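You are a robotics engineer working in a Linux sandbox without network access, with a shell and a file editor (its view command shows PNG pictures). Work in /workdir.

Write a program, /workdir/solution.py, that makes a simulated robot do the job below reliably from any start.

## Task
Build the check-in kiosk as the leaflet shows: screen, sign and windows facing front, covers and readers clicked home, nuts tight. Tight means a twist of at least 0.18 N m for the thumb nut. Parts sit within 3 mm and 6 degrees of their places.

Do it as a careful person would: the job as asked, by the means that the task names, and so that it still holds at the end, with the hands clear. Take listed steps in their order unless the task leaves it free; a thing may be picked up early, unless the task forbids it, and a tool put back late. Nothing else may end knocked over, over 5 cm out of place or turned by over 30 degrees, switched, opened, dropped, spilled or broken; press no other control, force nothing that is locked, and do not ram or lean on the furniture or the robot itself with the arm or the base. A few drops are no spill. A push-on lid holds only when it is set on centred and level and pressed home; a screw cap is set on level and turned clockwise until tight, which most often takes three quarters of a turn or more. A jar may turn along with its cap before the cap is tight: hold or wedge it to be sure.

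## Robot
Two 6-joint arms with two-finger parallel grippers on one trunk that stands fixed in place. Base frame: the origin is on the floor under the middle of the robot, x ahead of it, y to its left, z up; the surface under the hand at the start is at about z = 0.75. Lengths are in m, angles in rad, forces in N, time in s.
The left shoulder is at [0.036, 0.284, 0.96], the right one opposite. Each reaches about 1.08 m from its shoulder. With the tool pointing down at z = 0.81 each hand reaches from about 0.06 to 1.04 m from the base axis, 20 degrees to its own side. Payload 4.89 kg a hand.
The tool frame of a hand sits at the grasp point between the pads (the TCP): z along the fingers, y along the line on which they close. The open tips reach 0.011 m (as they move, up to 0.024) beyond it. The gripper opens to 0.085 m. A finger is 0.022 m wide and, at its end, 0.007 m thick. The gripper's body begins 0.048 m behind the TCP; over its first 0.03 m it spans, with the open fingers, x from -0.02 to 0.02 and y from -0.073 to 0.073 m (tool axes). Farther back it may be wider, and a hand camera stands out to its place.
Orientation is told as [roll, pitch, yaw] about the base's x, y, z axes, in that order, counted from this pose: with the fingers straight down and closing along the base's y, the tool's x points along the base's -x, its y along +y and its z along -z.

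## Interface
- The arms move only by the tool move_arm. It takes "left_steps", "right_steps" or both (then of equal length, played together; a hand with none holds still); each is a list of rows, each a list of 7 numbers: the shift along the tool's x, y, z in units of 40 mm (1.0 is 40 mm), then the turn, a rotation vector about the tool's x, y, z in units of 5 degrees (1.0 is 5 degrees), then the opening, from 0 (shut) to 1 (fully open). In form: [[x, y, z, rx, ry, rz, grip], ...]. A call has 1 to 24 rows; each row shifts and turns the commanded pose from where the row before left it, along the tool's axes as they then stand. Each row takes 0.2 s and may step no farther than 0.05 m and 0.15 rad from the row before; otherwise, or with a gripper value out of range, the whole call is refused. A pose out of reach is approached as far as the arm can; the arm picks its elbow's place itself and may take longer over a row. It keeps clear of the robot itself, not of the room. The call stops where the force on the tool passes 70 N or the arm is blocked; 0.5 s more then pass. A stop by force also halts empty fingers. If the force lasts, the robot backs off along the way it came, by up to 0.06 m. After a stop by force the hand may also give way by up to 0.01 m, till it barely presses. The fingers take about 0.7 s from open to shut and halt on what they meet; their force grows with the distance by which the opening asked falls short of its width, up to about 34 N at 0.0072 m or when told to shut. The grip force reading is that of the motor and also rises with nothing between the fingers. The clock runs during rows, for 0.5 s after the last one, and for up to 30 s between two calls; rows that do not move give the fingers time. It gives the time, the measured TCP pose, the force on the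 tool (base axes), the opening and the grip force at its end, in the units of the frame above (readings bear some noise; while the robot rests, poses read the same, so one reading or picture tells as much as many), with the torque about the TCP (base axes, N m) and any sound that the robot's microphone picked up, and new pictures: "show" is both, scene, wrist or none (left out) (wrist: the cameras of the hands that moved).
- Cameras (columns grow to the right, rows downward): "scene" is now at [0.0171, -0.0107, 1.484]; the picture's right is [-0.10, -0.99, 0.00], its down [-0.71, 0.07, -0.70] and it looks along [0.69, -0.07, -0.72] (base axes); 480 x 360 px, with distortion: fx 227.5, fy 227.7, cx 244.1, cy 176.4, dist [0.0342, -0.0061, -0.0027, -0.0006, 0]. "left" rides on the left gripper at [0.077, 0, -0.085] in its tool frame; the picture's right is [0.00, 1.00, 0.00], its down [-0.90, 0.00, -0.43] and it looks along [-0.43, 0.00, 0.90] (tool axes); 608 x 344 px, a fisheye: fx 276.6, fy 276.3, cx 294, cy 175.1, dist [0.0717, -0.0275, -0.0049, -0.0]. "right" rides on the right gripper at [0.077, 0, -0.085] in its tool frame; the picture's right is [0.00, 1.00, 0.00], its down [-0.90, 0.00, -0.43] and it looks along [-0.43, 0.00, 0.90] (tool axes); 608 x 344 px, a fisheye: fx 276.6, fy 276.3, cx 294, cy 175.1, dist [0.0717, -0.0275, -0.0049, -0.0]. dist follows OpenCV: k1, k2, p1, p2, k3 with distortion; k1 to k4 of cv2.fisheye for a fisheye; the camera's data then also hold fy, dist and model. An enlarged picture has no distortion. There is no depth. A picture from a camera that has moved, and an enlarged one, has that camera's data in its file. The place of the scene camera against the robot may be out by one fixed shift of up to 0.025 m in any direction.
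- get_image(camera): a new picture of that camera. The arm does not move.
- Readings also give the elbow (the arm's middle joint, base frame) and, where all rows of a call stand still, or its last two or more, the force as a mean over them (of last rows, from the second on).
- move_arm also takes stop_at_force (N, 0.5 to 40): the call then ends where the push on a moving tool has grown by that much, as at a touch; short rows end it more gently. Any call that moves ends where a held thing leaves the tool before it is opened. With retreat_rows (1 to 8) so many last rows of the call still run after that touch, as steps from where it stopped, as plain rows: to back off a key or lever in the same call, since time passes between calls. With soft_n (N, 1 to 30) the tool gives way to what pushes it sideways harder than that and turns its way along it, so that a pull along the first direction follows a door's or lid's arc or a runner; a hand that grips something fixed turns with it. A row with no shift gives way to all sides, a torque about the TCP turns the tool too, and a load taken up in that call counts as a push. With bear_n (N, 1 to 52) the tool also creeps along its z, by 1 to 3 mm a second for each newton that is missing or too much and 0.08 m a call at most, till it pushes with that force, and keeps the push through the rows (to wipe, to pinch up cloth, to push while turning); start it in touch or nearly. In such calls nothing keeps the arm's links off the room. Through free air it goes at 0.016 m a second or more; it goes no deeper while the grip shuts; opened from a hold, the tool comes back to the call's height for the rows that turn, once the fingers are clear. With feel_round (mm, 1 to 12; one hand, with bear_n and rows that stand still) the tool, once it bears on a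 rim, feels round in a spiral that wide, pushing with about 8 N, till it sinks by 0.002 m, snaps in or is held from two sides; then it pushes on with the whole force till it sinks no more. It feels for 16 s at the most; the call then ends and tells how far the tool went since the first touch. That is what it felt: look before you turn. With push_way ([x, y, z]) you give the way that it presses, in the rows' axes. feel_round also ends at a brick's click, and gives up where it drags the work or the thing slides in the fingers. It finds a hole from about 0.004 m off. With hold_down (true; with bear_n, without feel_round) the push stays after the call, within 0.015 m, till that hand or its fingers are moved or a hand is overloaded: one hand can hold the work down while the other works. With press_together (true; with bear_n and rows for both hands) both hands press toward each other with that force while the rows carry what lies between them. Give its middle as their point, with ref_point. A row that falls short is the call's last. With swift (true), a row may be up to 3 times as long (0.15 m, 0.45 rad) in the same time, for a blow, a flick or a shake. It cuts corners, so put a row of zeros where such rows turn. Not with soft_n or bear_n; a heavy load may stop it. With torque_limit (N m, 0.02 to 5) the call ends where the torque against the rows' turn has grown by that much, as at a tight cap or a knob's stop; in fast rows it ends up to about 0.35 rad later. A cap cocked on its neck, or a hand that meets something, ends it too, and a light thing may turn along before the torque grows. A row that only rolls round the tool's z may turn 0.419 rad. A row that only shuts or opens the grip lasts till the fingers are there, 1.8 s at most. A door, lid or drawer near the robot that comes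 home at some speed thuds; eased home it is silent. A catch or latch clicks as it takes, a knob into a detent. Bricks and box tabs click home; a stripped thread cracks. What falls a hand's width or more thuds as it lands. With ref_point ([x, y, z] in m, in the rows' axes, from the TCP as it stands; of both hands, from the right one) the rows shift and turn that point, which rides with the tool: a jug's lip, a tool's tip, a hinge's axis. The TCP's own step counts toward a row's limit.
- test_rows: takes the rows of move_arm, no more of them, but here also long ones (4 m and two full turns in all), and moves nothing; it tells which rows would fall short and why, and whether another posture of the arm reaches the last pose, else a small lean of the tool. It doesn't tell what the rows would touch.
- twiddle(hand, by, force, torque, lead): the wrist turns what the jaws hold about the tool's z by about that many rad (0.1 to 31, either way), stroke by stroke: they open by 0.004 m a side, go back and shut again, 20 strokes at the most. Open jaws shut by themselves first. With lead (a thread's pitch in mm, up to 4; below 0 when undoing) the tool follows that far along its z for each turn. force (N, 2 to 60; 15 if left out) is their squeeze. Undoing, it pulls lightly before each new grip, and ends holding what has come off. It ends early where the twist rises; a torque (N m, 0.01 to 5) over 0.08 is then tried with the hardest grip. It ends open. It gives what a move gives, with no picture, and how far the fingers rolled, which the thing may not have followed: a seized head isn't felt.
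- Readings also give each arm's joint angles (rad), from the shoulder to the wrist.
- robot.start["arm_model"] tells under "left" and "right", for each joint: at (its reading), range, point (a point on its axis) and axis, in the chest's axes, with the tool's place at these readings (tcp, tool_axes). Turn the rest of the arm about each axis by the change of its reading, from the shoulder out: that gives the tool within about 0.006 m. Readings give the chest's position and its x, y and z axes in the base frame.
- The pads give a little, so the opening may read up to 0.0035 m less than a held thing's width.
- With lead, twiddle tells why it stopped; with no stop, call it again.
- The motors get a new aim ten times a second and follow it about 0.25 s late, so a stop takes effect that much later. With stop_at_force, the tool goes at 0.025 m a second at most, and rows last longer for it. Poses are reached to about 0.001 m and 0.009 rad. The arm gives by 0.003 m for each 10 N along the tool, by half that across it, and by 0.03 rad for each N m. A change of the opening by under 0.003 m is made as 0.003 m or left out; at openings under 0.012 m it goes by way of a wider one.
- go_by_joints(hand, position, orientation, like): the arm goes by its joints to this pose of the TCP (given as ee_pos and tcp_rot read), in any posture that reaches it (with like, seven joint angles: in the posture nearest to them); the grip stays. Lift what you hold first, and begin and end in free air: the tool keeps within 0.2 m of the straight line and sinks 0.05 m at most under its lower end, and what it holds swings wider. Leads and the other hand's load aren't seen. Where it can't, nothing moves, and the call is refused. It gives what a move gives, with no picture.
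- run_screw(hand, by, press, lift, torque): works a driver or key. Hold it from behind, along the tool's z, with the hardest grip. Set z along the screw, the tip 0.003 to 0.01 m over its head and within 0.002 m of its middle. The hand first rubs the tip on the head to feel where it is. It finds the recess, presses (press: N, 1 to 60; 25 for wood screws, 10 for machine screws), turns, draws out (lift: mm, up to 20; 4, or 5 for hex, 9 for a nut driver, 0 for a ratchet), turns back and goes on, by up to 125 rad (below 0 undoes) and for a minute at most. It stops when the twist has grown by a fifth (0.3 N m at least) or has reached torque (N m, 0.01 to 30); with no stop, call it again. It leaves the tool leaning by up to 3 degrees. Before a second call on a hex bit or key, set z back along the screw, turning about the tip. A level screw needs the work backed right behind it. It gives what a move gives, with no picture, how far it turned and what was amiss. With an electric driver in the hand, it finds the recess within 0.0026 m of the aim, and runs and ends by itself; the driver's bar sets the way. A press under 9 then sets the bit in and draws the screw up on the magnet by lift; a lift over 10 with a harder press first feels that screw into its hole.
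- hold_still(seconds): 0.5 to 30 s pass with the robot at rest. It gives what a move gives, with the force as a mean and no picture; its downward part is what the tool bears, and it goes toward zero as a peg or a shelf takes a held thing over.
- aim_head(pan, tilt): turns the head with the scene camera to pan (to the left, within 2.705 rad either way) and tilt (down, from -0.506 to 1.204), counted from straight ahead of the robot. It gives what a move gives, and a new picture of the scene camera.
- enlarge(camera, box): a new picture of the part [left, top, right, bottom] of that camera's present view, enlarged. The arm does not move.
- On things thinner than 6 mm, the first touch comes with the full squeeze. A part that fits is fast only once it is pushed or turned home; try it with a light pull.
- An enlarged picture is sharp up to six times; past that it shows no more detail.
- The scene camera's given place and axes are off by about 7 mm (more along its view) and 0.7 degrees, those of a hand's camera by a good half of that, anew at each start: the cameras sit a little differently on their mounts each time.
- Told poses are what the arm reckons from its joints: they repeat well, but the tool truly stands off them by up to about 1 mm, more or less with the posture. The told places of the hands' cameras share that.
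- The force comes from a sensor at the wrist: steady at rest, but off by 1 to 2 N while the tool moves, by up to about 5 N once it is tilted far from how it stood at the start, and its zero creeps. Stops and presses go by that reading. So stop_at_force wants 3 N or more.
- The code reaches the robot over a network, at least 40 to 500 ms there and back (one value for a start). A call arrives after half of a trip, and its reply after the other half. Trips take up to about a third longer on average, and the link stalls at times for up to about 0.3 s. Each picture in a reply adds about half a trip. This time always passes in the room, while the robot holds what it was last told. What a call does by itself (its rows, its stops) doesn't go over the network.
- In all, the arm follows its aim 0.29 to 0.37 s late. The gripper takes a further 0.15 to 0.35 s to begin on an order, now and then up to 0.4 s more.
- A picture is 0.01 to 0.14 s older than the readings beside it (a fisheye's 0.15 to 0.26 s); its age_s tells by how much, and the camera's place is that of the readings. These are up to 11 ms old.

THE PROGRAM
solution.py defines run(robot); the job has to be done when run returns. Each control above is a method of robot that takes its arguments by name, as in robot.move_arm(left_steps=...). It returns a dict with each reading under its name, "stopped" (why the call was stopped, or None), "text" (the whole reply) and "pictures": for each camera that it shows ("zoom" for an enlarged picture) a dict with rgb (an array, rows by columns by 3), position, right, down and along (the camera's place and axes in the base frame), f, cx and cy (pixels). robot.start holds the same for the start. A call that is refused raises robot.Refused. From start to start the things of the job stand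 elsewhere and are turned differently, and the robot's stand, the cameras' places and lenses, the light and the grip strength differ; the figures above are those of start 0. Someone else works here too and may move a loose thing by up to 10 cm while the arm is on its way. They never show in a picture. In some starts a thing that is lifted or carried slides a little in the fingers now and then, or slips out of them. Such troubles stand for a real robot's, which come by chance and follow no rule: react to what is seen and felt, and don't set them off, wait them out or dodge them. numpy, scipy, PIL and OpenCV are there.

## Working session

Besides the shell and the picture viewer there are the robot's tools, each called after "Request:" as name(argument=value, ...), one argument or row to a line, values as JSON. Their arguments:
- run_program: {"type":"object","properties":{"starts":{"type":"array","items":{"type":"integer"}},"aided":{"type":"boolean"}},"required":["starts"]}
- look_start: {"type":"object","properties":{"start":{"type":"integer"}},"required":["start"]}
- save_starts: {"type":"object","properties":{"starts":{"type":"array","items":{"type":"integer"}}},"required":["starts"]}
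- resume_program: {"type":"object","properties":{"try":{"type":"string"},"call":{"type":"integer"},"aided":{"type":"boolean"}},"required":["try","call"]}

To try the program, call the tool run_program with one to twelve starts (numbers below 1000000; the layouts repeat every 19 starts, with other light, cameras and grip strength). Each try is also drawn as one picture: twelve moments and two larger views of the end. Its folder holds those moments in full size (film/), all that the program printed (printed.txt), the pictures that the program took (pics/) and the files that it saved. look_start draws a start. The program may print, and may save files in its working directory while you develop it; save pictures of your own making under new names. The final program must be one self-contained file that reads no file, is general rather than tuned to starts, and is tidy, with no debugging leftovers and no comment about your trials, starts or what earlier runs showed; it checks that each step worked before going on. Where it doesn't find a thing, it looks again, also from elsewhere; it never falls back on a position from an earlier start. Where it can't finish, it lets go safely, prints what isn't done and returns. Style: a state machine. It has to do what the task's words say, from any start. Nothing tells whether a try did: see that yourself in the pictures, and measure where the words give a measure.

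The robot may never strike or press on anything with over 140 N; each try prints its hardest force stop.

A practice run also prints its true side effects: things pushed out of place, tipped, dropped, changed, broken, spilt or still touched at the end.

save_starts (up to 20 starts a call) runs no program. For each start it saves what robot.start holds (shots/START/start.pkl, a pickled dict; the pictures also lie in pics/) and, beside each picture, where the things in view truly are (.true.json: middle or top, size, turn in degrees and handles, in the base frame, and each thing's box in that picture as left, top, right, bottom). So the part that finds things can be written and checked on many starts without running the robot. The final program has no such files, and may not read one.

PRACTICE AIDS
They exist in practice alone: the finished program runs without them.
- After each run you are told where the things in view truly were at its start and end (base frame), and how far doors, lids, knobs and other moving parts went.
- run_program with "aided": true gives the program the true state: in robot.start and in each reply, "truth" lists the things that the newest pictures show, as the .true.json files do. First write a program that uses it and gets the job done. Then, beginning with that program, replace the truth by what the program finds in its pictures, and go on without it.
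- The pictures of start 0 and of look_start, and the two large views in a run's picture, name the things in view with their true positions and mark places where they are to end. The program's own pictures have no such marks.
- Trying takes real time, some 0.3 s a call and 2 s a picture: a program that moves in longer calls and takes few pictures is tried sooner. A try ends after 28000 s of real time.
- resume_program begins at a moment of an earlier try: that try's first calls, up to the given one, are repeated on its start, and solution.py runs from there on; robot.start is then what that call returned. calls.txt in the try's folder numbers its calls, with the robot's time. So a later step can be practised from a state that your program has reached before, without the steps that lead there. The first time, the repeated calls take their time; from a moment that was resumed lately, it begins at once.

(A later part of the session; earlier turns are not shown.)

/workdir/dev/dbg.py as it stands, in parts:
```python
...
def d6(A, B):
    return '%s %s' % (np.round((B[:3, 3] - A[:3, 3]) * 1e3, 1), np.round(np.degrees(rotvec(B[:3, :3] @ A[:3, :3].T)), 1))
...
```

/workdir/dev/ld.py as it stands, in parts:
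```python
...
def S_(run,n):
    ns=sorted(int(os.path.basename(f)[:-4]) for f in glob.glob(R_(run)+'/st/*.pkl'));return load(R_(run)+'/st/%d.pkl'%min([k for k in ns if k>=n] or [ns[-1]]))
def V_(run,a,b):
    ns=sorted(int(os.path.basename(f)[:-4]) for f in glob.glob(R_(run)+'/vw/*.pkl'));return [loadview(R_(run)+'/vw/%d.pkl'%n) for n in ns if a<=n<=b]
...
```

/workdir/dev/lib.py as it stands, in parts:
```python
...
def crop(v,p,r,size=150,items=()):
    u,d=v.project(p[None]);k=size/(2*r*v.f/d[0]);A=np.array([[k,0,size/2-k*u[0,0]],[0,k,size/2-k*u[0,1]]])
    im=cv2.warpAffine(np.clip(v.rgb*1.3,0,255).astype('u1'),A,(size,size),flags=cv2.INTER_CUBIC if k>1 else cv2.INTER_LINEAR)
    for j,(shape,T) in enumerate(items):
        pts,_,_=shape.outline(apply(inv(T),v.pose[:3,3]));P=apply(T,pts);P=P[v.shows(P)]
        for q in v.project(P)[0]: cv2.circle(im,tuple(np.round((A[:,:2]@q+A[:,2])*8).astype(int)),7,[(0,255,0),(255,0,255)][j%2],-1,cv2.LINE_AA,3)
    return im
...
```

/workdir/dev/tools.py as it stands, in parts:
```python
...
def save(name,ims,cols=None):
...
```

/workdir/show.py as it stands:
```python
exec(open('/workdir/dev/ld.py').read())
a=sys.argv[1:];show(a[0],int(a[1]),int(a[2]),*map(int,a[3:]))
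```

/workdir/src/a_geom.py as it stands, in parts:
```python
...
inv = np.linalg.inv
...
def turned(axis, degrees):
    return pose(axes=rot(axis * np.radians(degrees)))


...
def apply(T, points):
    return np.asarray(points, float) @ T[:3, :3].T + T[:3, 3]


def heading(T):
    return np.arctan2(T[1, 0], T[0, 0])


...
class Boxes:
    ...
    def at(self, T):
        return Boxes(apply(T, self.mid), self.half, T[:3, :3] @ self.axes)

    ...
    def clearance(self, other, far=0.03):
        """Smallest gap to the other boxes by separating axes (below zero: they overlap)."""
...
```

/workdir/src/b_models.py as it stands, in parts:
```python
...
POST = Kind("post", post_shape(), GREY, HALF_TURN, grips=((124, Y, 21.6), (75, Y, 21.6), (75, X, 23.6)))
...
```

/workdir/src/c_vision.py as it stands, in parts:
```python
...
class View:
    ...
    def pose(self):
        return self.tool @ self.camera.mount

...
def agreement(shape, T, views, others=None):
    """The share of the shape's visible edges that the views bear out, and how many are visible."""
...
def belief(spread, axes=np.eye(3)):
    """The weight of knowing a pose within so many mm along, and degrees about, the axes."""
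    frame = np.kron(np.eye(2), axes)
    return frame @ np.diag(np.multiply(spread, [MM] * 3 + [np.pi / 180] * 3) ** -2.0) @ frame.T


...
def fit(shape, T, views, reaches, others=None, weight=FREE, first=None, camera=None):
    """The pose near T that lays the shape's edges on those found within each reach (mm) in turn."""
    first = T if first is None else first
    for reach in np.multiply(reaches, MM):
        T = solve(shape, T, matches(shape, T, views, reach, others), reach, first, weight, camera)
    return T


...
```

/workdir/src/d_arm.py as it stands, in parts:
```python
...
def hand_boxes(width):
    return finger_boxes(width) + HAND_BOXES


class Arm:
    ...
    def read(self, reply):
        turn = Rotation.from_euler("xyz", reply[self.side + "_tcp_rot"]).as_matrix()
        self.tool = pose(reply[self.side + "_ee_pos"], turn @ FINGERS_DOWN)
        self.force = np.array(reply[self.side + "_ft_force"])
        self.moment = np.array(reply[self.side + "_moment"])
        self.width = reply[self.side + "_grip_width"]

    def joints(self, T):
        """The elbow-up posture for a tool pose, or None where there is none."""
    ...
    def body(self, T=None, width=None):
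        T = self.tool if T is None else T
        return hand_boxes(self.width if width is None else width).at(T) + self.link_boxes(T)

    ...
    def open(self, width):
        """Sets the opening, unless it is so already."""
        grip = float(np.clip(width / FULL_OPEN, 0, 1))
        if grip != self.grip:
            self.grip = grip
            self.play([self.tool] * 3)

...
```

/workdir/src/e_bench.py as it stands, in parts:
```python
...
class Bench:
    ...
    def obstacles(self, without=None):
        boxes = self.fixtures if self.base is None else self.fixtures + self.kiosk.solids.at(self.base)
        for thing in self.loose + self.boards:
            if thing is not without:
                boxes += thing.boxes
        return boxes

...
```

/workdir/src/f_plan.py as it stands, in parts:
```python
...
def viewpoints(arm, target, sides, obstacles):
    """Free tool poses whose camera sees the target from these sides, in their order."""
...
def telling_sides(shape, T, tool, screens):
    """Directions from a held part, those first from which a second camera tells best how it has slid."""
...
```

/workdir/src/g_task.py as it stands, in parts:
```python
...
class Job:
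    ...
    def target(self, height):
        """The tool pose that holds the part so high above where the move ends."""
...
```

```bash
cd /workdir && grep -A14 '^#473 ' runs/022_start8/texts.txt | cut -c1-500 | grep -v truth | head -30; grep -h -A3 'twiddle' runs/022_start9/texts.txt | cut -c1-330 | head -16; sed -n '/^367 NEXT/,/^449 /p' runs/022_start8/log.txt | cut -c1-210 | tail -22
```

```text
#473 twiddle {'hand': 'right', 'by': 31, 'force': 20, 'torque': 0.28, 'lead': 1}
t: 1012.0
left_ee_pos: [0.6235, 0.0151, 1.0182]
left_tcp_rot: [-1.089, -0.157, -0.738]
left_ft_force: [1.7, 2.0, 1.7]
left_mean force: [1.8, 2.01, 1.43]
left_moment: [-0.1, -0.09, 0.1]
left_grip_width: 0.0848
left_grasp_force: 0.0
left_joint angles: [0.141, 0.681, 0.0, 1.127, 1.045, 0.686, -1.066]
left_elbow: [0.3241, 0.375, 1.29]
right_ee_pos: [0.5305, -0.0657, 0.9623]
right_tcp_rot: [0.025, 0.005, -2.203]
right_ft_force: [-0.7, 0.2, -0.3]
right_mean force: [-0.94, -0.11, -0.24]
#411 twiddle {'hand': 'right', 'by': 31, 'force': 20, 'torque': 0.28, 'lead': 1}
t: 880.9
left_ee_pos: [0.5635, -0.0365, 1.073]
left_tcp_rot: [0.689, -0.709, -1.138]
--
#412 twiddle {'hand': 'right', 'by': 31, 'force': 20, 'torque': 0.28, 'lead': 1}
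t: 943.1
left_ee_pos: [0.5635, -0.0365, 1.073]
left_tcp_rot: [0.689, -0.709, -1.138]
--
#413 twiddle {'hand': 'right', 'by': 31, 'force': 20, 'torque': 0.28, 'lead': 1}
t: 979.8
left_ee_pos: [0.5635, -0.0365, 1.073]
left_tcp_rot: [0.689, -0.709, -1.138]
--
#441 twiddle {'hand': 'right', 'by': 31, 'force': 20, 'torque': 0.28, 'lead': 1}
394 LOOK [-0.6 -0.2  0.6] [ 0.1 -4.2  0. ]
398 PLAN left cost 0.9 w 24 tilt 0 0 final True
398 APPROACH [0. 0. 0.] [0. 0. 0.]
401 LOOK 
406 SEARCH found [0.531 0.249 0.77 ] up [0.003 0.002 1.   ]
420 LOOK [ 0.1  0.1 -1.2] [-0.2 -0.1  0.1]
424 PLAN left cost 1.0 w 24 tilt 0 0 final True
424 APPROACH [-0.2 -0.   0.5] [0. 0. 0.]
427 GRASP 
431 CARRY 
    follow 0.69>0.83/255 0.36>0.81/359 [ 0.9 -0.3 -1.6] [ 0.  -0.1 -0.1] kiosk 0.77/332 0.78/513
    follow 0.83>0.83/255 0.80>0.80/350 [-0.  0.  0.] [-0. -0. -0.] kiosk 0.79/314 0.78/552
433 ALIGN  base [-0.2  0.5  0.7] [0.  0.  0.1]
    #442 move  h=18.6 F=[ 0.   1.1 -1.1] M=[-0.16 -0.01 -0.02] w=23.9  
441 ENTER 
    #443 move stop_at_force=8 h=1.7 F=[-0.5  1.  -0.9] M=[-0.13 -0.07 -0.01] w=23.9  
    #444 move bear_n=10 h=0.2 F=[-1.4  1.6  9.2] M=[ 0.02 -0.05  0.  ] w=23.9  
442 PRESS 
444 RELEASE 
    in_place True [-0.3  0.4  0.2] [0.4 0.1 0.1]
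446 CHECK  base [ 0.3 -0.3 -0.2] [ 0.   0.  -0.1]
449 NEXT ==== thumb nut t=910 real=688 cpu=148
```

```bash
cd /workdir && OMP_NUM_THREADS=1 python show.py 022_start8 469 477 500 2
```

```text
(no output)
```

View /workdir/v/a.png

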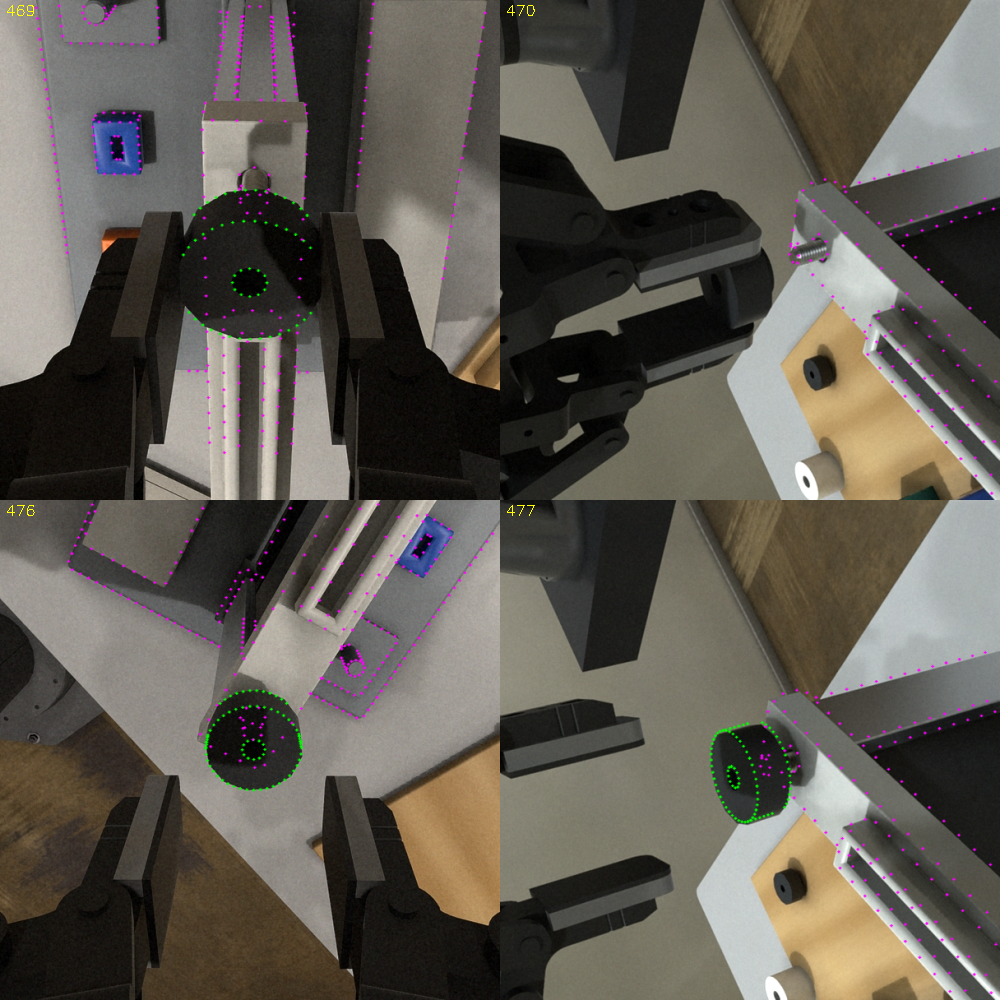

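```bash
cd /workdir && cat > dev/tx.sh <<'E'
awk -v a="#$2" -v b="#$(($3+1))" '$1==a{p=1} $1==b{p=0} p' /workdir/runs/$1/texts.txt | grep -v -E "^(${4:-zzz}_|truth|chest|head pan|.*elbow|.*joint ang)" | cut -c1-400
E
chmod +x dev/tx.sh; dev/tx.sh 022_start8 472 473 left; dev/tx.sh 022_start9 411 413 left | grep -v -E "force|rot"; grep -h "twid" runs/022_*/log.txt runs/021_start15/log.txt runs/020*/log.txt | cut -c1-130 | awk '{print $1,$4,$NF}' | tr '\n' ';'
```

```text
#472 move_arm {'right_steps': 10}
t: 958.7
right_ee_pos: [0.5307, -0.0664, 0.9614]
right_tcp_rot: [-0.009, 0.002, 0.445]
right_ft_force: [-0.2, -1.5, -0.1]
right_mean force: [0.15, -1.19, -0.16]
right_moment: [-0.1, -0.03, -0.02]
right_grip_width: 0.0275
right_grasp_force: 30.9
right joints allow a turn about the tool's z of: [2.967, -2.967]
#473 twiddle {'hand': 'right', 'by': 31, 'force': 20, 'torque': 0.28, 'lead': 1}
t: 1012.0
right_ee_pos: [0.5305, -0.0657, 0.9623]
right_tcp_rot: [0.025, 0.005, -2.203]
right_ft_force: [-0.7, 0.2, -0.3]
right_mean force: [-0.94, -0.11, -0.24]
right_moment: [-0.03, -0.03, 0.08]
right_grip_width: 0.0848
right_grasp_force: 0.1
fingers rolled: 2.74
strokes: 5
stopped: the twist at the wrist rose to the torque asked for
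t: 880.9
right_ee_pos: [0.7264, -0.0701, 0.9577]
right_moment: [0.19, -0.11, -0.02]
right_grip_width: 0.0413
fingers rolled: 18.326
strokes: 7
t: 943.1
right_ee_pos: [0.7279, -0.0712, 0.956]
right_moment: [0.17, -0.13, 0.01]
right_grip_width: 0.0409
fingers rolled: 15.708
strokes: 6
t: 979.8
right_ee_pos: [0.7274, -0.0702, 0.9558]
right_moment: [0.13, -0.02, -0.02]
right_grip_width: 0.0413
fingers rolled: 4.555
strokes: 4
stopped: the twist at the wrist rose to the torque asked for
#486 h=3.0 w=40.3;#487 h=3.5 w=39.3;#488 h=3.1 for;#531 h=5.3 w=39.5;#532 h=2.4 w=40.3;#533 h=2.3 for;#403 h=3.2 w=41.5;#404 h=0.5 w=41.5;#405 h=-0.3 for;#437 h=4.3 w=41.5;#438 h=2.7 w=41.5;#439 h=3.1 for;#425 h=5.7 w=85.3;#426 h=4.8 w=38.9;#427 h=4.5 for;#458 h=3.8 w=38.9;#459 h=2.0 w=38.9;#460 h=1.8 for;#473 h=8.3 for;#520 h=9.5 w=85.1;#521 h=17.6 nothing;#411 h=3.3 w=41.3;#412 h=1.6 w=40.9;#413 h=1.4 for;#441 h=3.6 w=41.3;#442 h=2.5 w=41.3;#443 h=2.2 for;#411 h=3.6 w=41.6;#412 h=1.8 w=41.2;#413 h=0.8 for;#442 h=5.2 w=42.0;#443 h=3.4 w=42.0;#444 h=3.6 for;#401 h=4.4 w=40.8;#402 h=2.3 w=38.8;#403 h=1.6 for;
```

```bash
cd /workdir && dev/tx.sh 022_start8 472 475 right | grep -E "^#|pos|ft_force|moment"; cat > dev/x.py <<'E'
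exec(open('/workdir/dev/ld.py').read())
for run,n in (('022_start8',472),('022_start9',410),('022_start6',424)):
    job,st=S_(run,n);a=job.arm;print(run,st)
    print([(int(d),round(hand_boxes(.036).at(a.tool@turned(Z,d)).clearance(a.other.body(),.1)*1e3)) for d in range(0,360,20)], a.joints(a.tool)['roll'])
E
OMP_NUM_THREADS=1 python dev/x.py
```

```text
#472 move_arm {'right_steps': 10}
left_ee_pos: [0.6237, 0.0151, 1.0187]
left_ft_force: [0.9, 2.2, 1.3]
left_moment: [-0.12, -0.11, 0.06]
#473 twiddle {'hand': 'right', 'by': 31, 'force': 20, 'torque': 0.28, 'lead': 1}
left_ee_pos: [0.6235, 0.0151, 1.0182]
left_ft_force: [1.7, 2.0, 1.7]
left_moment: [-0.1, -0.09, 0.1]
#474 move_arm {'right_steps': 3}
left_ee_pos: [0.6235, 0.015, 1.0182]
left_ft_force: [1.8, 1.4, 2.1]
left_moment: [-0.02, -0.11, 0.12]
#475 move_arm {'right_steps': 7}
left_ee_pos: [0.6234, 0.0151, 1.0182]
left_ft_force: [1.2, 2.4, 1.5]
left_moment: [-0.11, -0.11, 0.03]
022_start8 State.TIGHTEN
[(0, 32), (20, 33), (40, 19), (60, 17), (80, 16), (100, 19), (120, 33), (140, 9), (160, -10), (180, 0), (200, 30), (220, 19), (240, 17), (260, 16), (280, 19), (300, 33), (320, 32), (340, 35)] -0.026754874746998284
022_start9 State.TIGHTEN
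[(0, 60), (20, 48), (40, 44), (60, 46), (80, 65), (100, 74), (120, 76), (140, 74), (160, 78), (180, 78), (200, 78), (220, 82), (240, 78), (260, 76), (280, 74), (300, 76), (320, 74), (340, 78)] -0.009478223086595385
022_start6 State.CHECK
[(0, 34), (20, 31), (40, 33), (60, 26), (80, 15), (100, 17), (120, 17), (140, 32), (160, 13), (180, 8), (200, 8), (220, 27), (240, 26), (260, 15), (280, 17), (300, 17), (320, 32), (340, 31)] -0.408007021611466
```

```bash
cd /workdir && sed -n '/^371 NEXT/,/^400 /p' runs/022_start11/log.txt | cut -c1-190 | head -14; dev/tx.sh 022_start11 379 385 left | grep -E "^#|width|ee_pos|stopp" | tr '\n' ' '; echo;  sed -n '/^569 NEXT/,/^660 /p' runs/022_start11/log.txt | cut -c1-190 | head -42
```

```text
371 NEXT ==== thumb nut t=816 real=595 cpu=105
371 LOOK [-0.2 -1.1 -0.1] [ -2.2  -1.3 -52.1]
376 PLAN right cost 0.5 w 27 tilt 0 0 final True
376 APPROACH [ 0.1 -0.1  0.2] [-0.   0.  -8.7]
    #381 move stop_at_force=6 h=nan F=[-0.2  1.   1. ] M=[-0.15 -0.04  0.02] w=40.0 11 (right hand): TOUCH's line, as far along as the tool got 
379 GRASP 
382 LOOK [-0.2  0.3  0.5] [  0.   -0.  -31.3]
387 PLAN right cost 0.5 w 27 tilt 0 0 final True
387 APPROACH [-0.1 -0.1  0.1] [  0.   -0.  -17.9]
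    #392 move stop_at_force=6 h=nan F=[-0.3  1.3  1.4] M=[-0.18 -0.03 -0.01] w=39.3 12 (right hand): TOUCH's line, as far along as the tool got 
390 GRASP 
393 LOOK [ 0.1  0.  -0.3] [  0.   -0.  -29.3]
398 PLAN right cost 0.5 w 27 tilt 0 0 final True
398 APPROACH [ 0.1 -0.1  0.1] [-0.   0.  -4.9]
#379 enlarge {'camera': 'right', 'box': [230, 130, 350, 250]} #380 move_arm {'right_steps': 2} right_ee_pos: [0.544, -0.3727, 0.824] right_grip_width: 0.04 #381 move_arm {'right_steps': 11, 'stop_at_force': 6} right_ee_pos: [0.543, -0.3729, 0.7813] right_grip_width: 0.04 stopped in row 11 (right hand): the force on the tool changed by as much as was asked; the commanded pose now lies on the row's line, as far along as the tool got #382 move_arm {'right_steps': 7} right_ee_pos: [0.543, -0.3725, 0.8247] right_grip_width: 0.04 #383 move_arm {'right_steps': 8} right_ee_pos: [0.552, -0.3269, 0.8982] right_grip_width: 0.04 #384 move_arm {'right_steps': 3} right_ee_pos: [0.552, -0.3269, 0.8983] right_grip_width: 0.0853 #385 enlarge {'camera': 'right', 'box': [235, 65, 344, 173]} 
569 NEXT ==== stylus holder t=1579 real=1029 cpu=122
569 LOOK [ 0.1 -0.8 -0.5] [-0.5  1.7  0.5]
578 PLAN right cost 0.4 w 22 tilt 0 0 final False
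578 APPROACH [0.1 0.  0.1] [-0. -0. -0.]
581 GRASP 
585 CARRY 
    follow 0.42>0.83/65 [-0.4 -0.6 -0.6] [-0.  -0.2 -0.1] kiosk 0.00/0
    #590 move stop_at_force=3 h=0.5 F=[0.2 0.5 0.1] M=[-0.05  0.02  0.  ] w=22.1 12 (right hand): TOUCH's line, as far along as the tool got 
587 LAY_DOWN 
592 LOOK [-0.  -0.9 -0.3] [-0.1  0.   0.8]
597 PLAN right cost 3.1 w 22 tilt 44 45 final True
597 APPROACH [-0.3 -0.2  0. ] [ 0. -0. -0.]
600 GRASP 
604 CARRY 
    follow 0.68>0.68/54 0.36>0.35/41 [-0.3  0.1  0.1] [0.  0.1 0. ] kiosk 0.53/341 0.70/93
    follow 0.72>0.74/52 0.34>0.31/17 [ 2.2 -0.3  6.5] [-0.  16.7 -0. ] kiosk 0.65/46 0.72/84
    615 OFF stylus holder [-1.2  0.1 -6.7] tilt 16/0
606 ALIGN  base [-1.4 -1.3 -0.9] [ 0.1 -0.1  0. ]
    #617 move  h=6.3 F=[-0.4  1.3  1.2] M=[-0.26 -0.07  0.01] w=22.1  
616 ENTER 
    #618 move stop_at_force=8 h=5.1 F=[0.5 0.6 2.2] M=[-0.14  0.05  0.04] w=22.1 2 (right hand): TOUCH's line, as far along as the tool got 
    #619 move bear_n=10 h=5.0 F=[-1.4  1.3  9.3] M=[-0.09  0.12  0.04] w=22.1  
    #620 move bear_n=24 h=4.8 F=[-5.1  2.  23.6] M=[-0.03  0.27  0.07] w=22.1  
617 PRESS 
620 BACK_OUT 
    follow 0.81>0.82/52 0.15>0.20/40 [ 1.4 -0.1 -0.6] [ 0.   2.3 -0. ] kiosk 0.64/302 0.74/89
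    625 OFF stylus holder [-2.8  0.2 -5.4] tilt 2/17
    follow 0.76>0.77/53 0.10>0.15/22 [ 0.2 -0.1 -1.1] [ 0.  -1.2 -0. ] kiosk 0.72/44 0.74/89
    628 OFF stylus holder [-2.8 -0.  -4.5] tilt 0/18
622 ALIGN  base [ 0.1 -0.6  1.1] [ 0.1 -0.2  0.4]
    #630 move  h=6.2 F=[-0.3  0.2  0.5] M=[-0.1  -0.02  0.02] w=22.1  
629 ENTER 
    #631 move stop_at_force=8 h=6.1 F=[-0.4  0.1  1.6] M=[-0.05 -0.03  0.01] w=22.1 2 (right hand): TOUCH's line, as far along as the tool got 
    #632 move bear_n=10 h=5.9 F=[-1.8  0.6  9.2] M=[-0.04  0.17  0.02] w=22.1  
    #633 move bear_n=24 h=5.8 F=[-5.7  1.4 23.6] M=[0.07 0.31 0.02] w=22.1  
630 PRESS 
633 BACK_OUT 
    follow 0.78>0.78/53 0.17>0.18/41 [ 0.  -0.   0.1] [ 0. -0.  0.] kiosk 0.64/321 0.75/89
    638 OFF stylus holder [-2.8 -0.1 -4.1] tilt 0/17
    follow 0.77>0.77/54 0.14>0.15/26 [ 0.   0.  -0.1] [ 0.   0.  -0.1] kiosk 0.70/44 0.74/86
    641 OFF stylus holder [-2.4  0.4 -4.2] tilt 0/18
635 ALIGN  base [-0.5 -0.1  0. ] [ 0.  -0.1  0. ]
```

```bash
cd /workdir && OMP_NUM_THREADS=1 python show.py 022_start11 610 629 400 4
```

```text
(no output)
```

View /workdir/v/a.png

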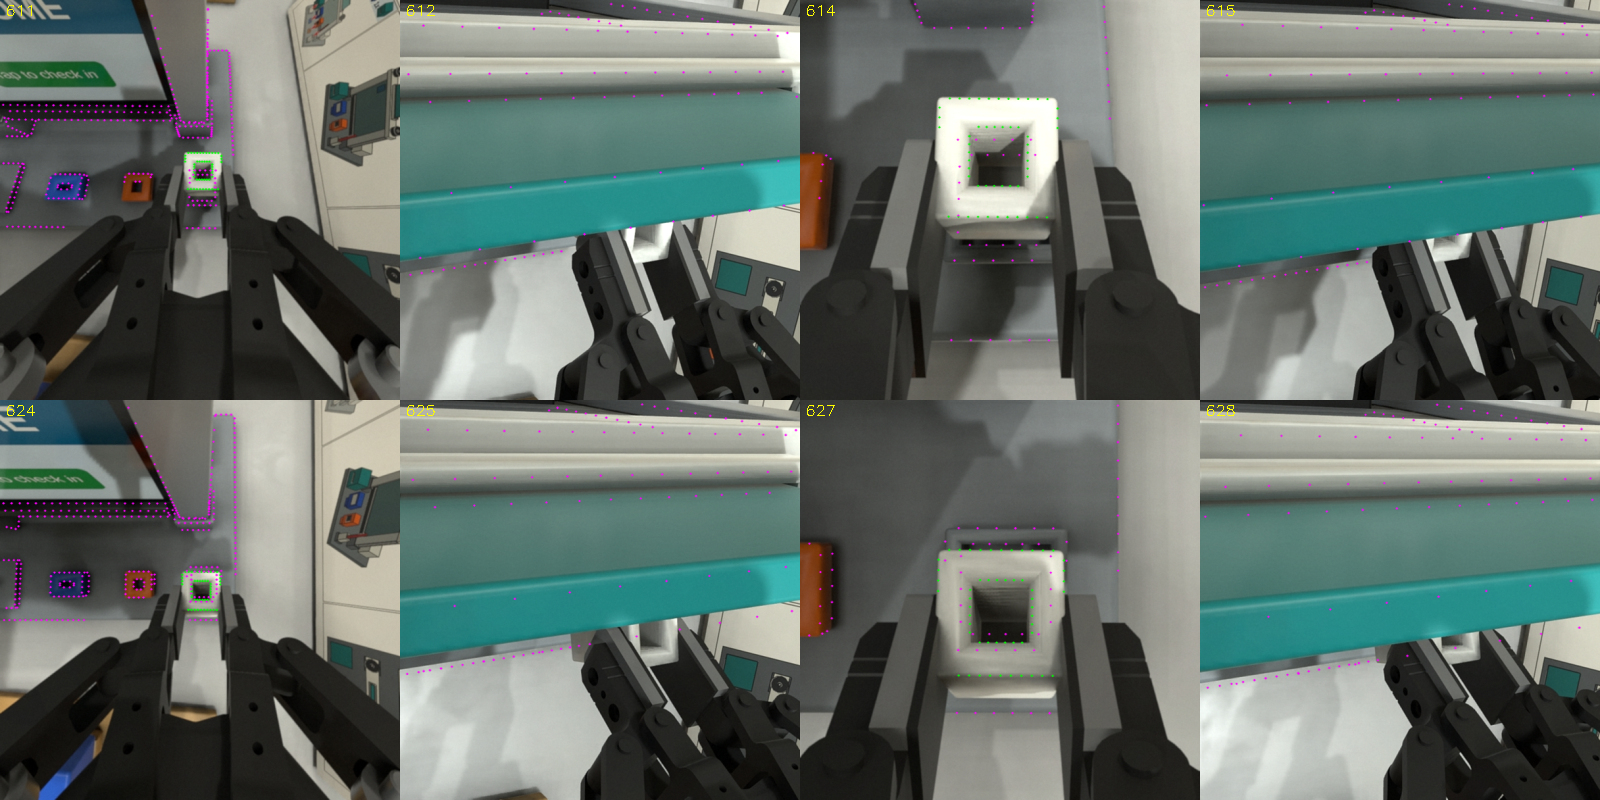

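```bash
cd /workdir && cat > dev/x.py <<'E'
exec(open('/workdir/dev/ld.py').read())
job,st=S_('022_start11',379)
print(st,[(b.kind.name,b.middle,np.degrees(heading(b.pose))) for b in job.bench.boards], job.thing.middle, job.move.pick[:3,3])
v=V_('022_start11',377,379)[-1]
print([ (t['name'],t['centre'],t.get('yaw')) for t in v.truth if 'nut' in t['name'] or 'board' in t['name']])
for r in sorted(glob.glob('/workdir/runs/022*')+glob.glob('/workdir/runs/019*')):
    job,st=S_(os.path.basename(r),104);print(r[-8:],[(b.middle,round(np.degrees(heading(b.pose)))) for b in job.bench.boards])
job,st=S_('022_start11',606);arm=job.arm;h=arm.other
T=arm.tool@job.held;shape=job.thing.kind.shape
sides=telling_sides(shape,T,arm.tool,job.bench.obstacles(job.thing)+arm.body())
obs=job.obstacles(h)+arm.body(job.target(0))
for s in sides[:30]:
    print(s.round(2),len(list(viewpoints(h,apply(T,shape.mid)-.02*Z,[s],obs))),end=';')
E
OMP_NUM_THREADS=1 python dev/x.py
```

```text
State.GRASP [('frame board', array([0.655, 0.212, 0.765]), np.float64(-90.0649617942563))] [ 0.543 -0.373  0.766] [ 0.543 -0.373  0.779]
[('thumb nut', [0.543, -0.372, 0.766], -90.0), ('thumb nut', [0.543, -0.452, 0.766], -90.0)]
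9_start0 [(array([0.705, 0.213, 0.765]), -90), (array([ 0.684, -0.401,  0.77 ]), -88)]
9_start2 [(array([0.702, 0.274, 0.765]), -90), (array([ 0.705, -0.311,  0.77 ]), -90)]
9_start3 [(array([0.709, 0.312, 0.765]), -90), (array([ 0.705, -0.312,  0.769]), -90)]
9_start7 [(array([0.609, 0.202, 0.765]), -91), (array([ 0.605, -0.411,  0.77 ]), -90)]
_start11 [(array([0.655, 0.212, 0.765]), -90)]
2_start4 [(array([0.704, 0.312, 0.764]), -90), (array([ 0.705, -0.312,  0.769]), -90)]
2_start5 [(array([0.656, 0.262, 0.765]), -90), (array([ 0.655, -0.363,  0.77 ]), -90)]
2_start6 [(array([0.554, 0.212, 0.765]), -90), (array([ 0.558, -0.409,  0.77 ]), -91)]
2_start8 [(array([0.606, 0.261, 0.765]), -90), (array([ 0.605, -0.362,  0.77 ]), -90)]
2_start9 [(array([0.655, 0.162, 0.765]), -90), (array([ 0.656, -0.461,  0.769]), -89)]
[0.55 0.55 0.62] 0;[0.72 0.3  0.62] 0;[-0.56  0.23  0.79] 2;[-0.91  0.    0.41] 1;[-0.78  0.    0.62] 0;[0.64 0.64 0.41] 0;[0.78 0.   0.62] 0;[0.61 0.   0.79] 0;[0.43 0.43 0.79] 0;[-0.61  0.    0.79] 1;[-0.84 -0.35  0.41] 0;[0.56 0.23 0.79] 0;[ 0.72 -0.3   0.62] 0;[0.3  0.72 0.62] 2;[-0.72 -0.3   0.62] 1;[0.35 0.84 0.41] 2;[-0.56 -0.23  0.79] 1;[0.23 0.56 0.79] 2;[ 0.56 -0.23  0.79] 0;[-0.64 -0.64  0.41] 0;[ 0.64 -0.64  0.41] 0;[-0.35 -0.84  0.41] 0;[ 0.35 -0.84  0.41] 0;[-0.43 -0.43  0.79] 0;[0.   0.91 0.41] 2;[ 0.43 -0.43  0.79] 0;[0.   0.78 0.62] 3;[0.   0.61 0.79] 3;[-0.55 -0.55  0.62] 0;[0.91 0.   0.41] 0;
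```

```bash
cd /workdir && cat > dev/x.py <<'E'
exec(open('/workdir/dev/ld.py').read())
ims=[]
for run,n in (('022_start5',360),('022_start5',374),('022_start8',344)):
    job,st=S_(run,n);vs=V_(run,n-3,n);b=job.bench;arm=job.arm
    T=vs[0].tool@job.held;load=job.thing.kind.shape.solids.at(T)
    v=vs[1];seen=fit(b.kiosk,b.base,[v],(3,2,1.5,1,1),load,belief((2,2,2,.3,.3,.3)));print('helper reg',d6(b.base@pose(.15*Z),seen@pose(.15*Z)));v.tool=b.base@inv(seen)@v.tool
    print(run,'eyes',[apply(inv(b.base),v.pose[:3,3]) for v in vs],'tool',apply(inv(b.base),vs[0].tool[:3,3]))
    for x in (-.092,.092):
        P=b.base@pose((x,0,.014));Q=fit(POST.shape,P,vs,(2,1.5,1,1),load,belief((.5,.5,.3,1,1,1)))
        print('  post',x,(apply(inv(P)@Q,.15*Z)-.15*Z)*1e3,[agreement(POST.shape,R,vs,load) for R in (P,Q)])
    for v in vs:
        for x in (-.086,.086):
            ims.append(crop(v,apply(b.base,(x,0,.17)),.025,380,[(job.thing.kind.shape,T),(b.kiosk,b.base)]))
save('a',ims,4)
E
OMP_NUM_THREADS=1 python dev/x.py
```

```text
helper reg [ 0.2 -0.6  0.6] [ 0.3 -0.  -0.4]
022_start5 eyes [array([-0.081,  0.005,  0.365]), array([ 0.01 , -0.333,  0.37 ])] tool [0.    0.001 0.27 ]
  post -0.092 [ 0.259  0.595 -0.017] [(np.float64(0.40886824106992775), 335), (np.float64(0.44192747028773666), 310)]
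  post 0.092 [-0.061  0.481 -0.009] [(np.float64(0.4205474806623374), 278), (np.float64(0.4401552247409626), 273)]Traceback (most recent call last):
  File "/workdir/dev/x.py", line 4, in <module>
    job,st=S_(run,n);vs=V_(run,n-3,n);b=job.bench;arm=job.arm
           ~~^^^^^^^
  File "<string>", line 4, in S_
TypeError: 'Boxes' object is not callable
```

View /workdir/v/a.png

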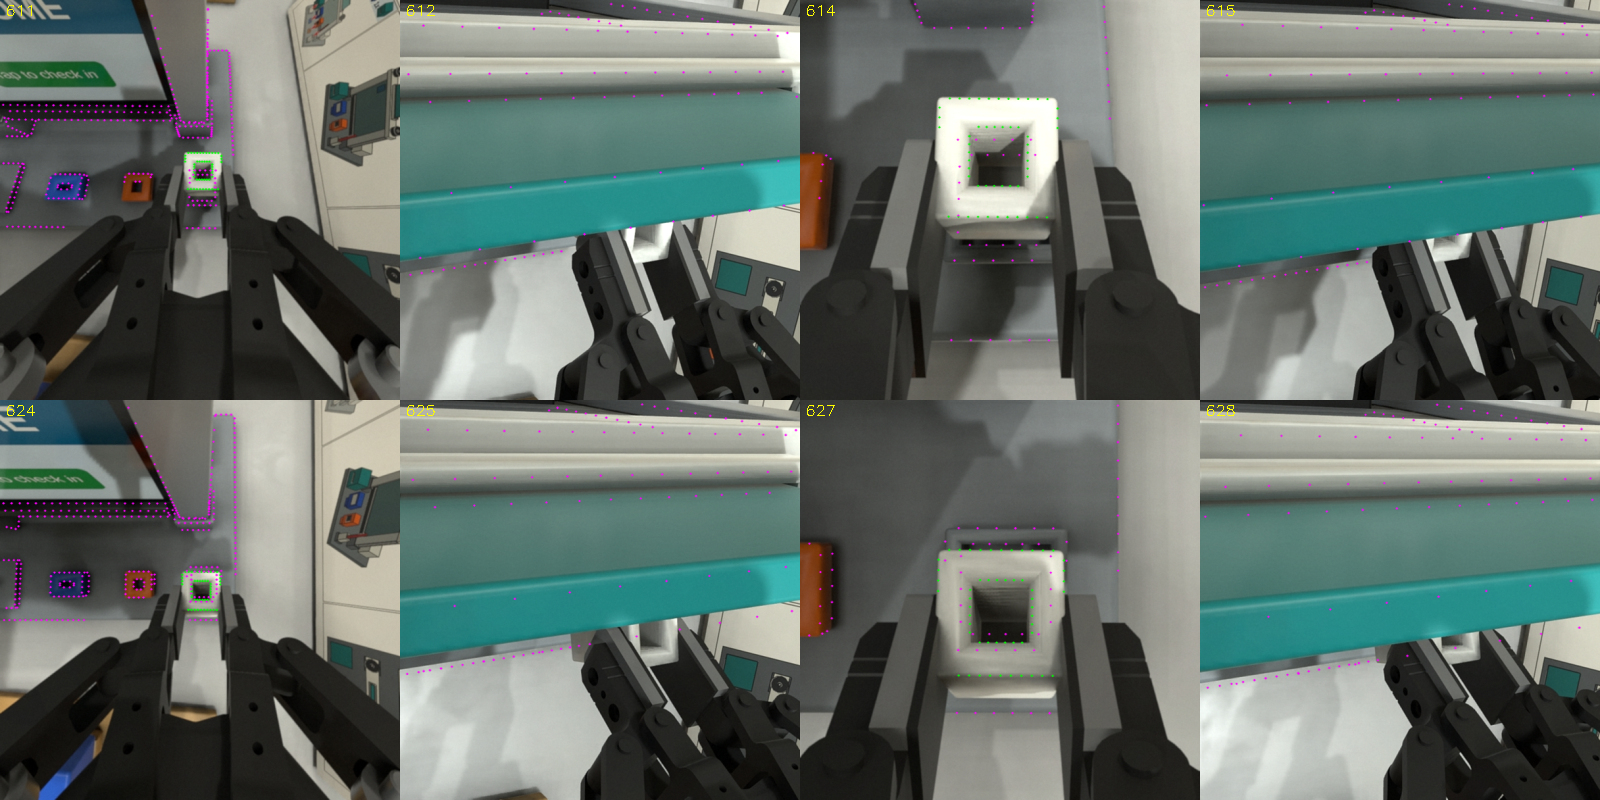

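```bash
cd /workdir && sed -i 's/load=job/ld=job/; s/,load,/,ld,/g; s/vs,load)/vs,ld)/' dev/x.py && OMP_NUM_THREADS=1 python dev/x.py
```

```text
helper reg [ 0.2 -0.6  0.6] [ 0.3 -0.  -0.4]
022_start5 eyes [array([-0.081,  0.005,  0.365]), array([ 0.01 , -0.333,  0.37 ])] tool [0.    0.001 0.27 ]
  post -0.092 [ 0.259  0.595 -0.017] [(np.float64(0.40886824106992775), 335), (np.float64(0.44192747028773666), 310)]
  post 0.092 [-0.061  0.481 -0.009] [(np.float64(0.4205474806623374), 278), (np.float64(0.4401552247409626), 273)]
helper reg [ 0.9 -0.4  0. ] [ 0.3  0.  -0.5]
022_start5 eyes [array([-0.101,  0.007,  0.347]), array([ 0.01 , -0.334,  0.37 ])] tool [-0.003  0.001  0.269]
  post -0.092 [-0.19   0.927 -0.025] [(np.float64(0.4427637989051616), 360), (np.float64(0.47778307185932584), 362)]
  post 0.092 [-0.009  0.628 -0.13 ] [(np.float64(0.5341380521062818), 362), (np.float64(0.5515726844893899), 363)]
helper reg [-0.7  0.9 -0.1] [-0.1  0.2 -0.3]
022_start8 eyes [array([-0.075, -0.001,  0.348]), array([-0.012, -0.215,  0.322])] tool [0.001 0.    0.27 ]
  post -0.092 [-0.185  0.554  0.1  ] [(np.float64(0.6368644880974326), 319), (np.float64(0.6377088187014825), 318)]
  post 0.092 [ 0.16  -0.006  0.027] [(np.float64(0.632933113769247), 229), (np.float64(0.6518950778857011), 229)]
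```

View /workdir/v/a.png

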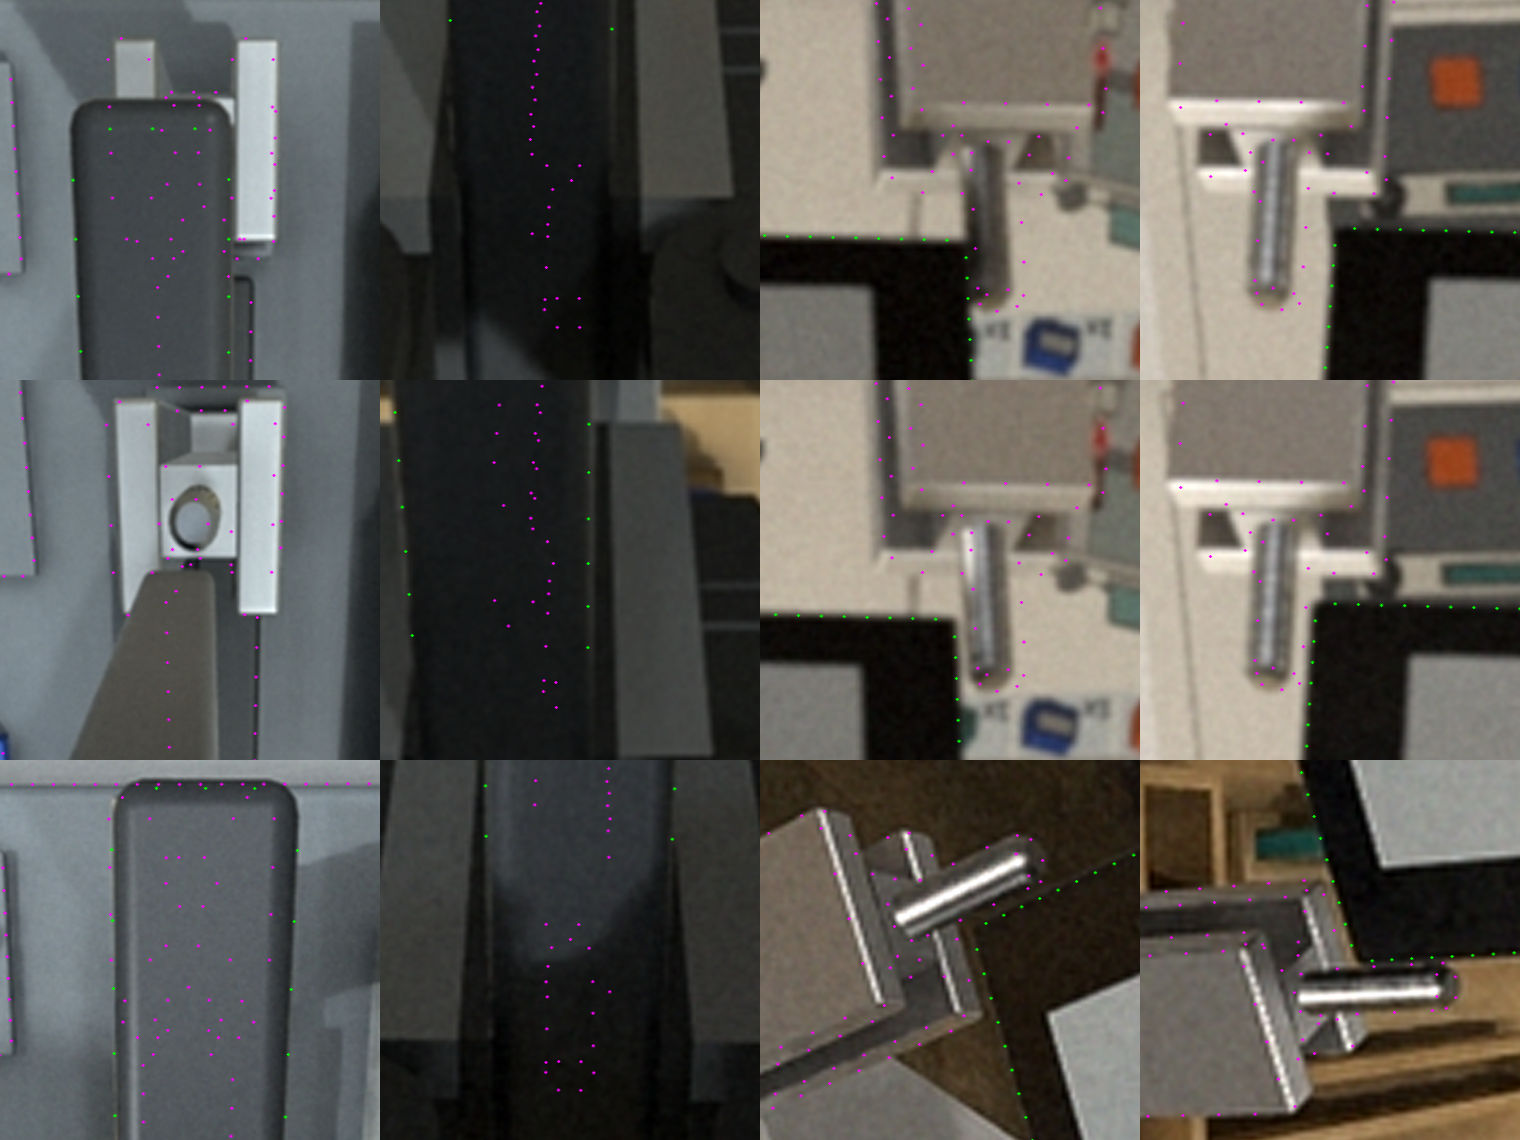

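```bash
cd /workdir && for d in runs/0{10,11,12,13,14,15,16,17,18,19,20,21,22}_*; do f=$d/log.txt; [ -f $f ] || f=$d/printed.txt; awk -v d=$d '/====/{p=$4" "$5;n++} /left the tool|slipped/{printf "%s[%s %s] ", "DROP", p,$1} / GRASP/{g++} END{print d, "parts",n,"grasps",g}' $f; done 2>/dev/null | grep -v "grasps $"; grep -n "^3[6-9][0-9] \|#3[78]" runs/022_start8/log.txt | cut -c1-170 | head -20
```

```text
runs/010_start1 parts 8 grasps 8
runs/011_start1 parts 4 grasps 4
runs/012_start1 parts 7 grasps 13
runs/014_start1 parts 1 grasps 1
runs/015_start1 parts 2 grasps 2
runs/018_start1 parts 3 grasps 3
DROP[power pack #113] DROP[sill t=540 #295] DROP[thumb nut #406] runs/019_start0 parts 18 grasps 24
DROP[thumb nut #340] runs/019_start2 parts 18 grasps 20
DROP[power pack #114] DROP[post t=511 #273] runs/019_start3 parts 6 grasps 7
DROP[thumb nut #363] runs/019_start7 parts 18 grasps 20
runs/020_start2 parts 10 grasps 10
DROP[printer cover #658] runs/021_start15 parts 18 grasps 23
runs/022_start11 parts 18 grasps 30
runs/022_start4 parts 18 grasps 19
runs/022_start5 parts 8 grasps 9
runs/022_start6 parts 18 grasps 20
DROP[rail t=732 #379] runs/022_start8 parts 10 grasps 13
runs/022_start9 parts 18 grasps 19
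156:362 RELEASE 
158:364 CHECK  base [-0.5 -0.2 -0.3] [-0.1 -0.  -0. ]
159:367 NEXT ==== rail t=732 real=569 cpu=105
160:367 LOOK [-0.2 -0.  -3.2] [-0.1 -1.   0.3]
161:372 PLAN left cost 1.0 w 24 tilt 0 0 final True
162:372 APPROACH [-0.2  0.   0.5] [-0. -0. -0.]
163:    #379 move stop_at_force=15 h=nan F=[-0.5  0.3 -0.5] M=[-0.03 -0.07 -0.03] w=0.0 6 (left hand): the held thing left the tool; the commanded p 
164:375 GRASP 
165:379 CARRY 
166:379 SEARCH found [0.604 0.261 0.769] up [-0.001  0.073  0.997]
167:394 LOOK [-0.6 -0.2  0.6] [ 0.1 -4.2  0. ]
168:398 PLAN left cost 0.9 w 24 tilt 0 0 final True
169:398 APPROACH [0. 0. 0.] [0. 0. 0.]
```

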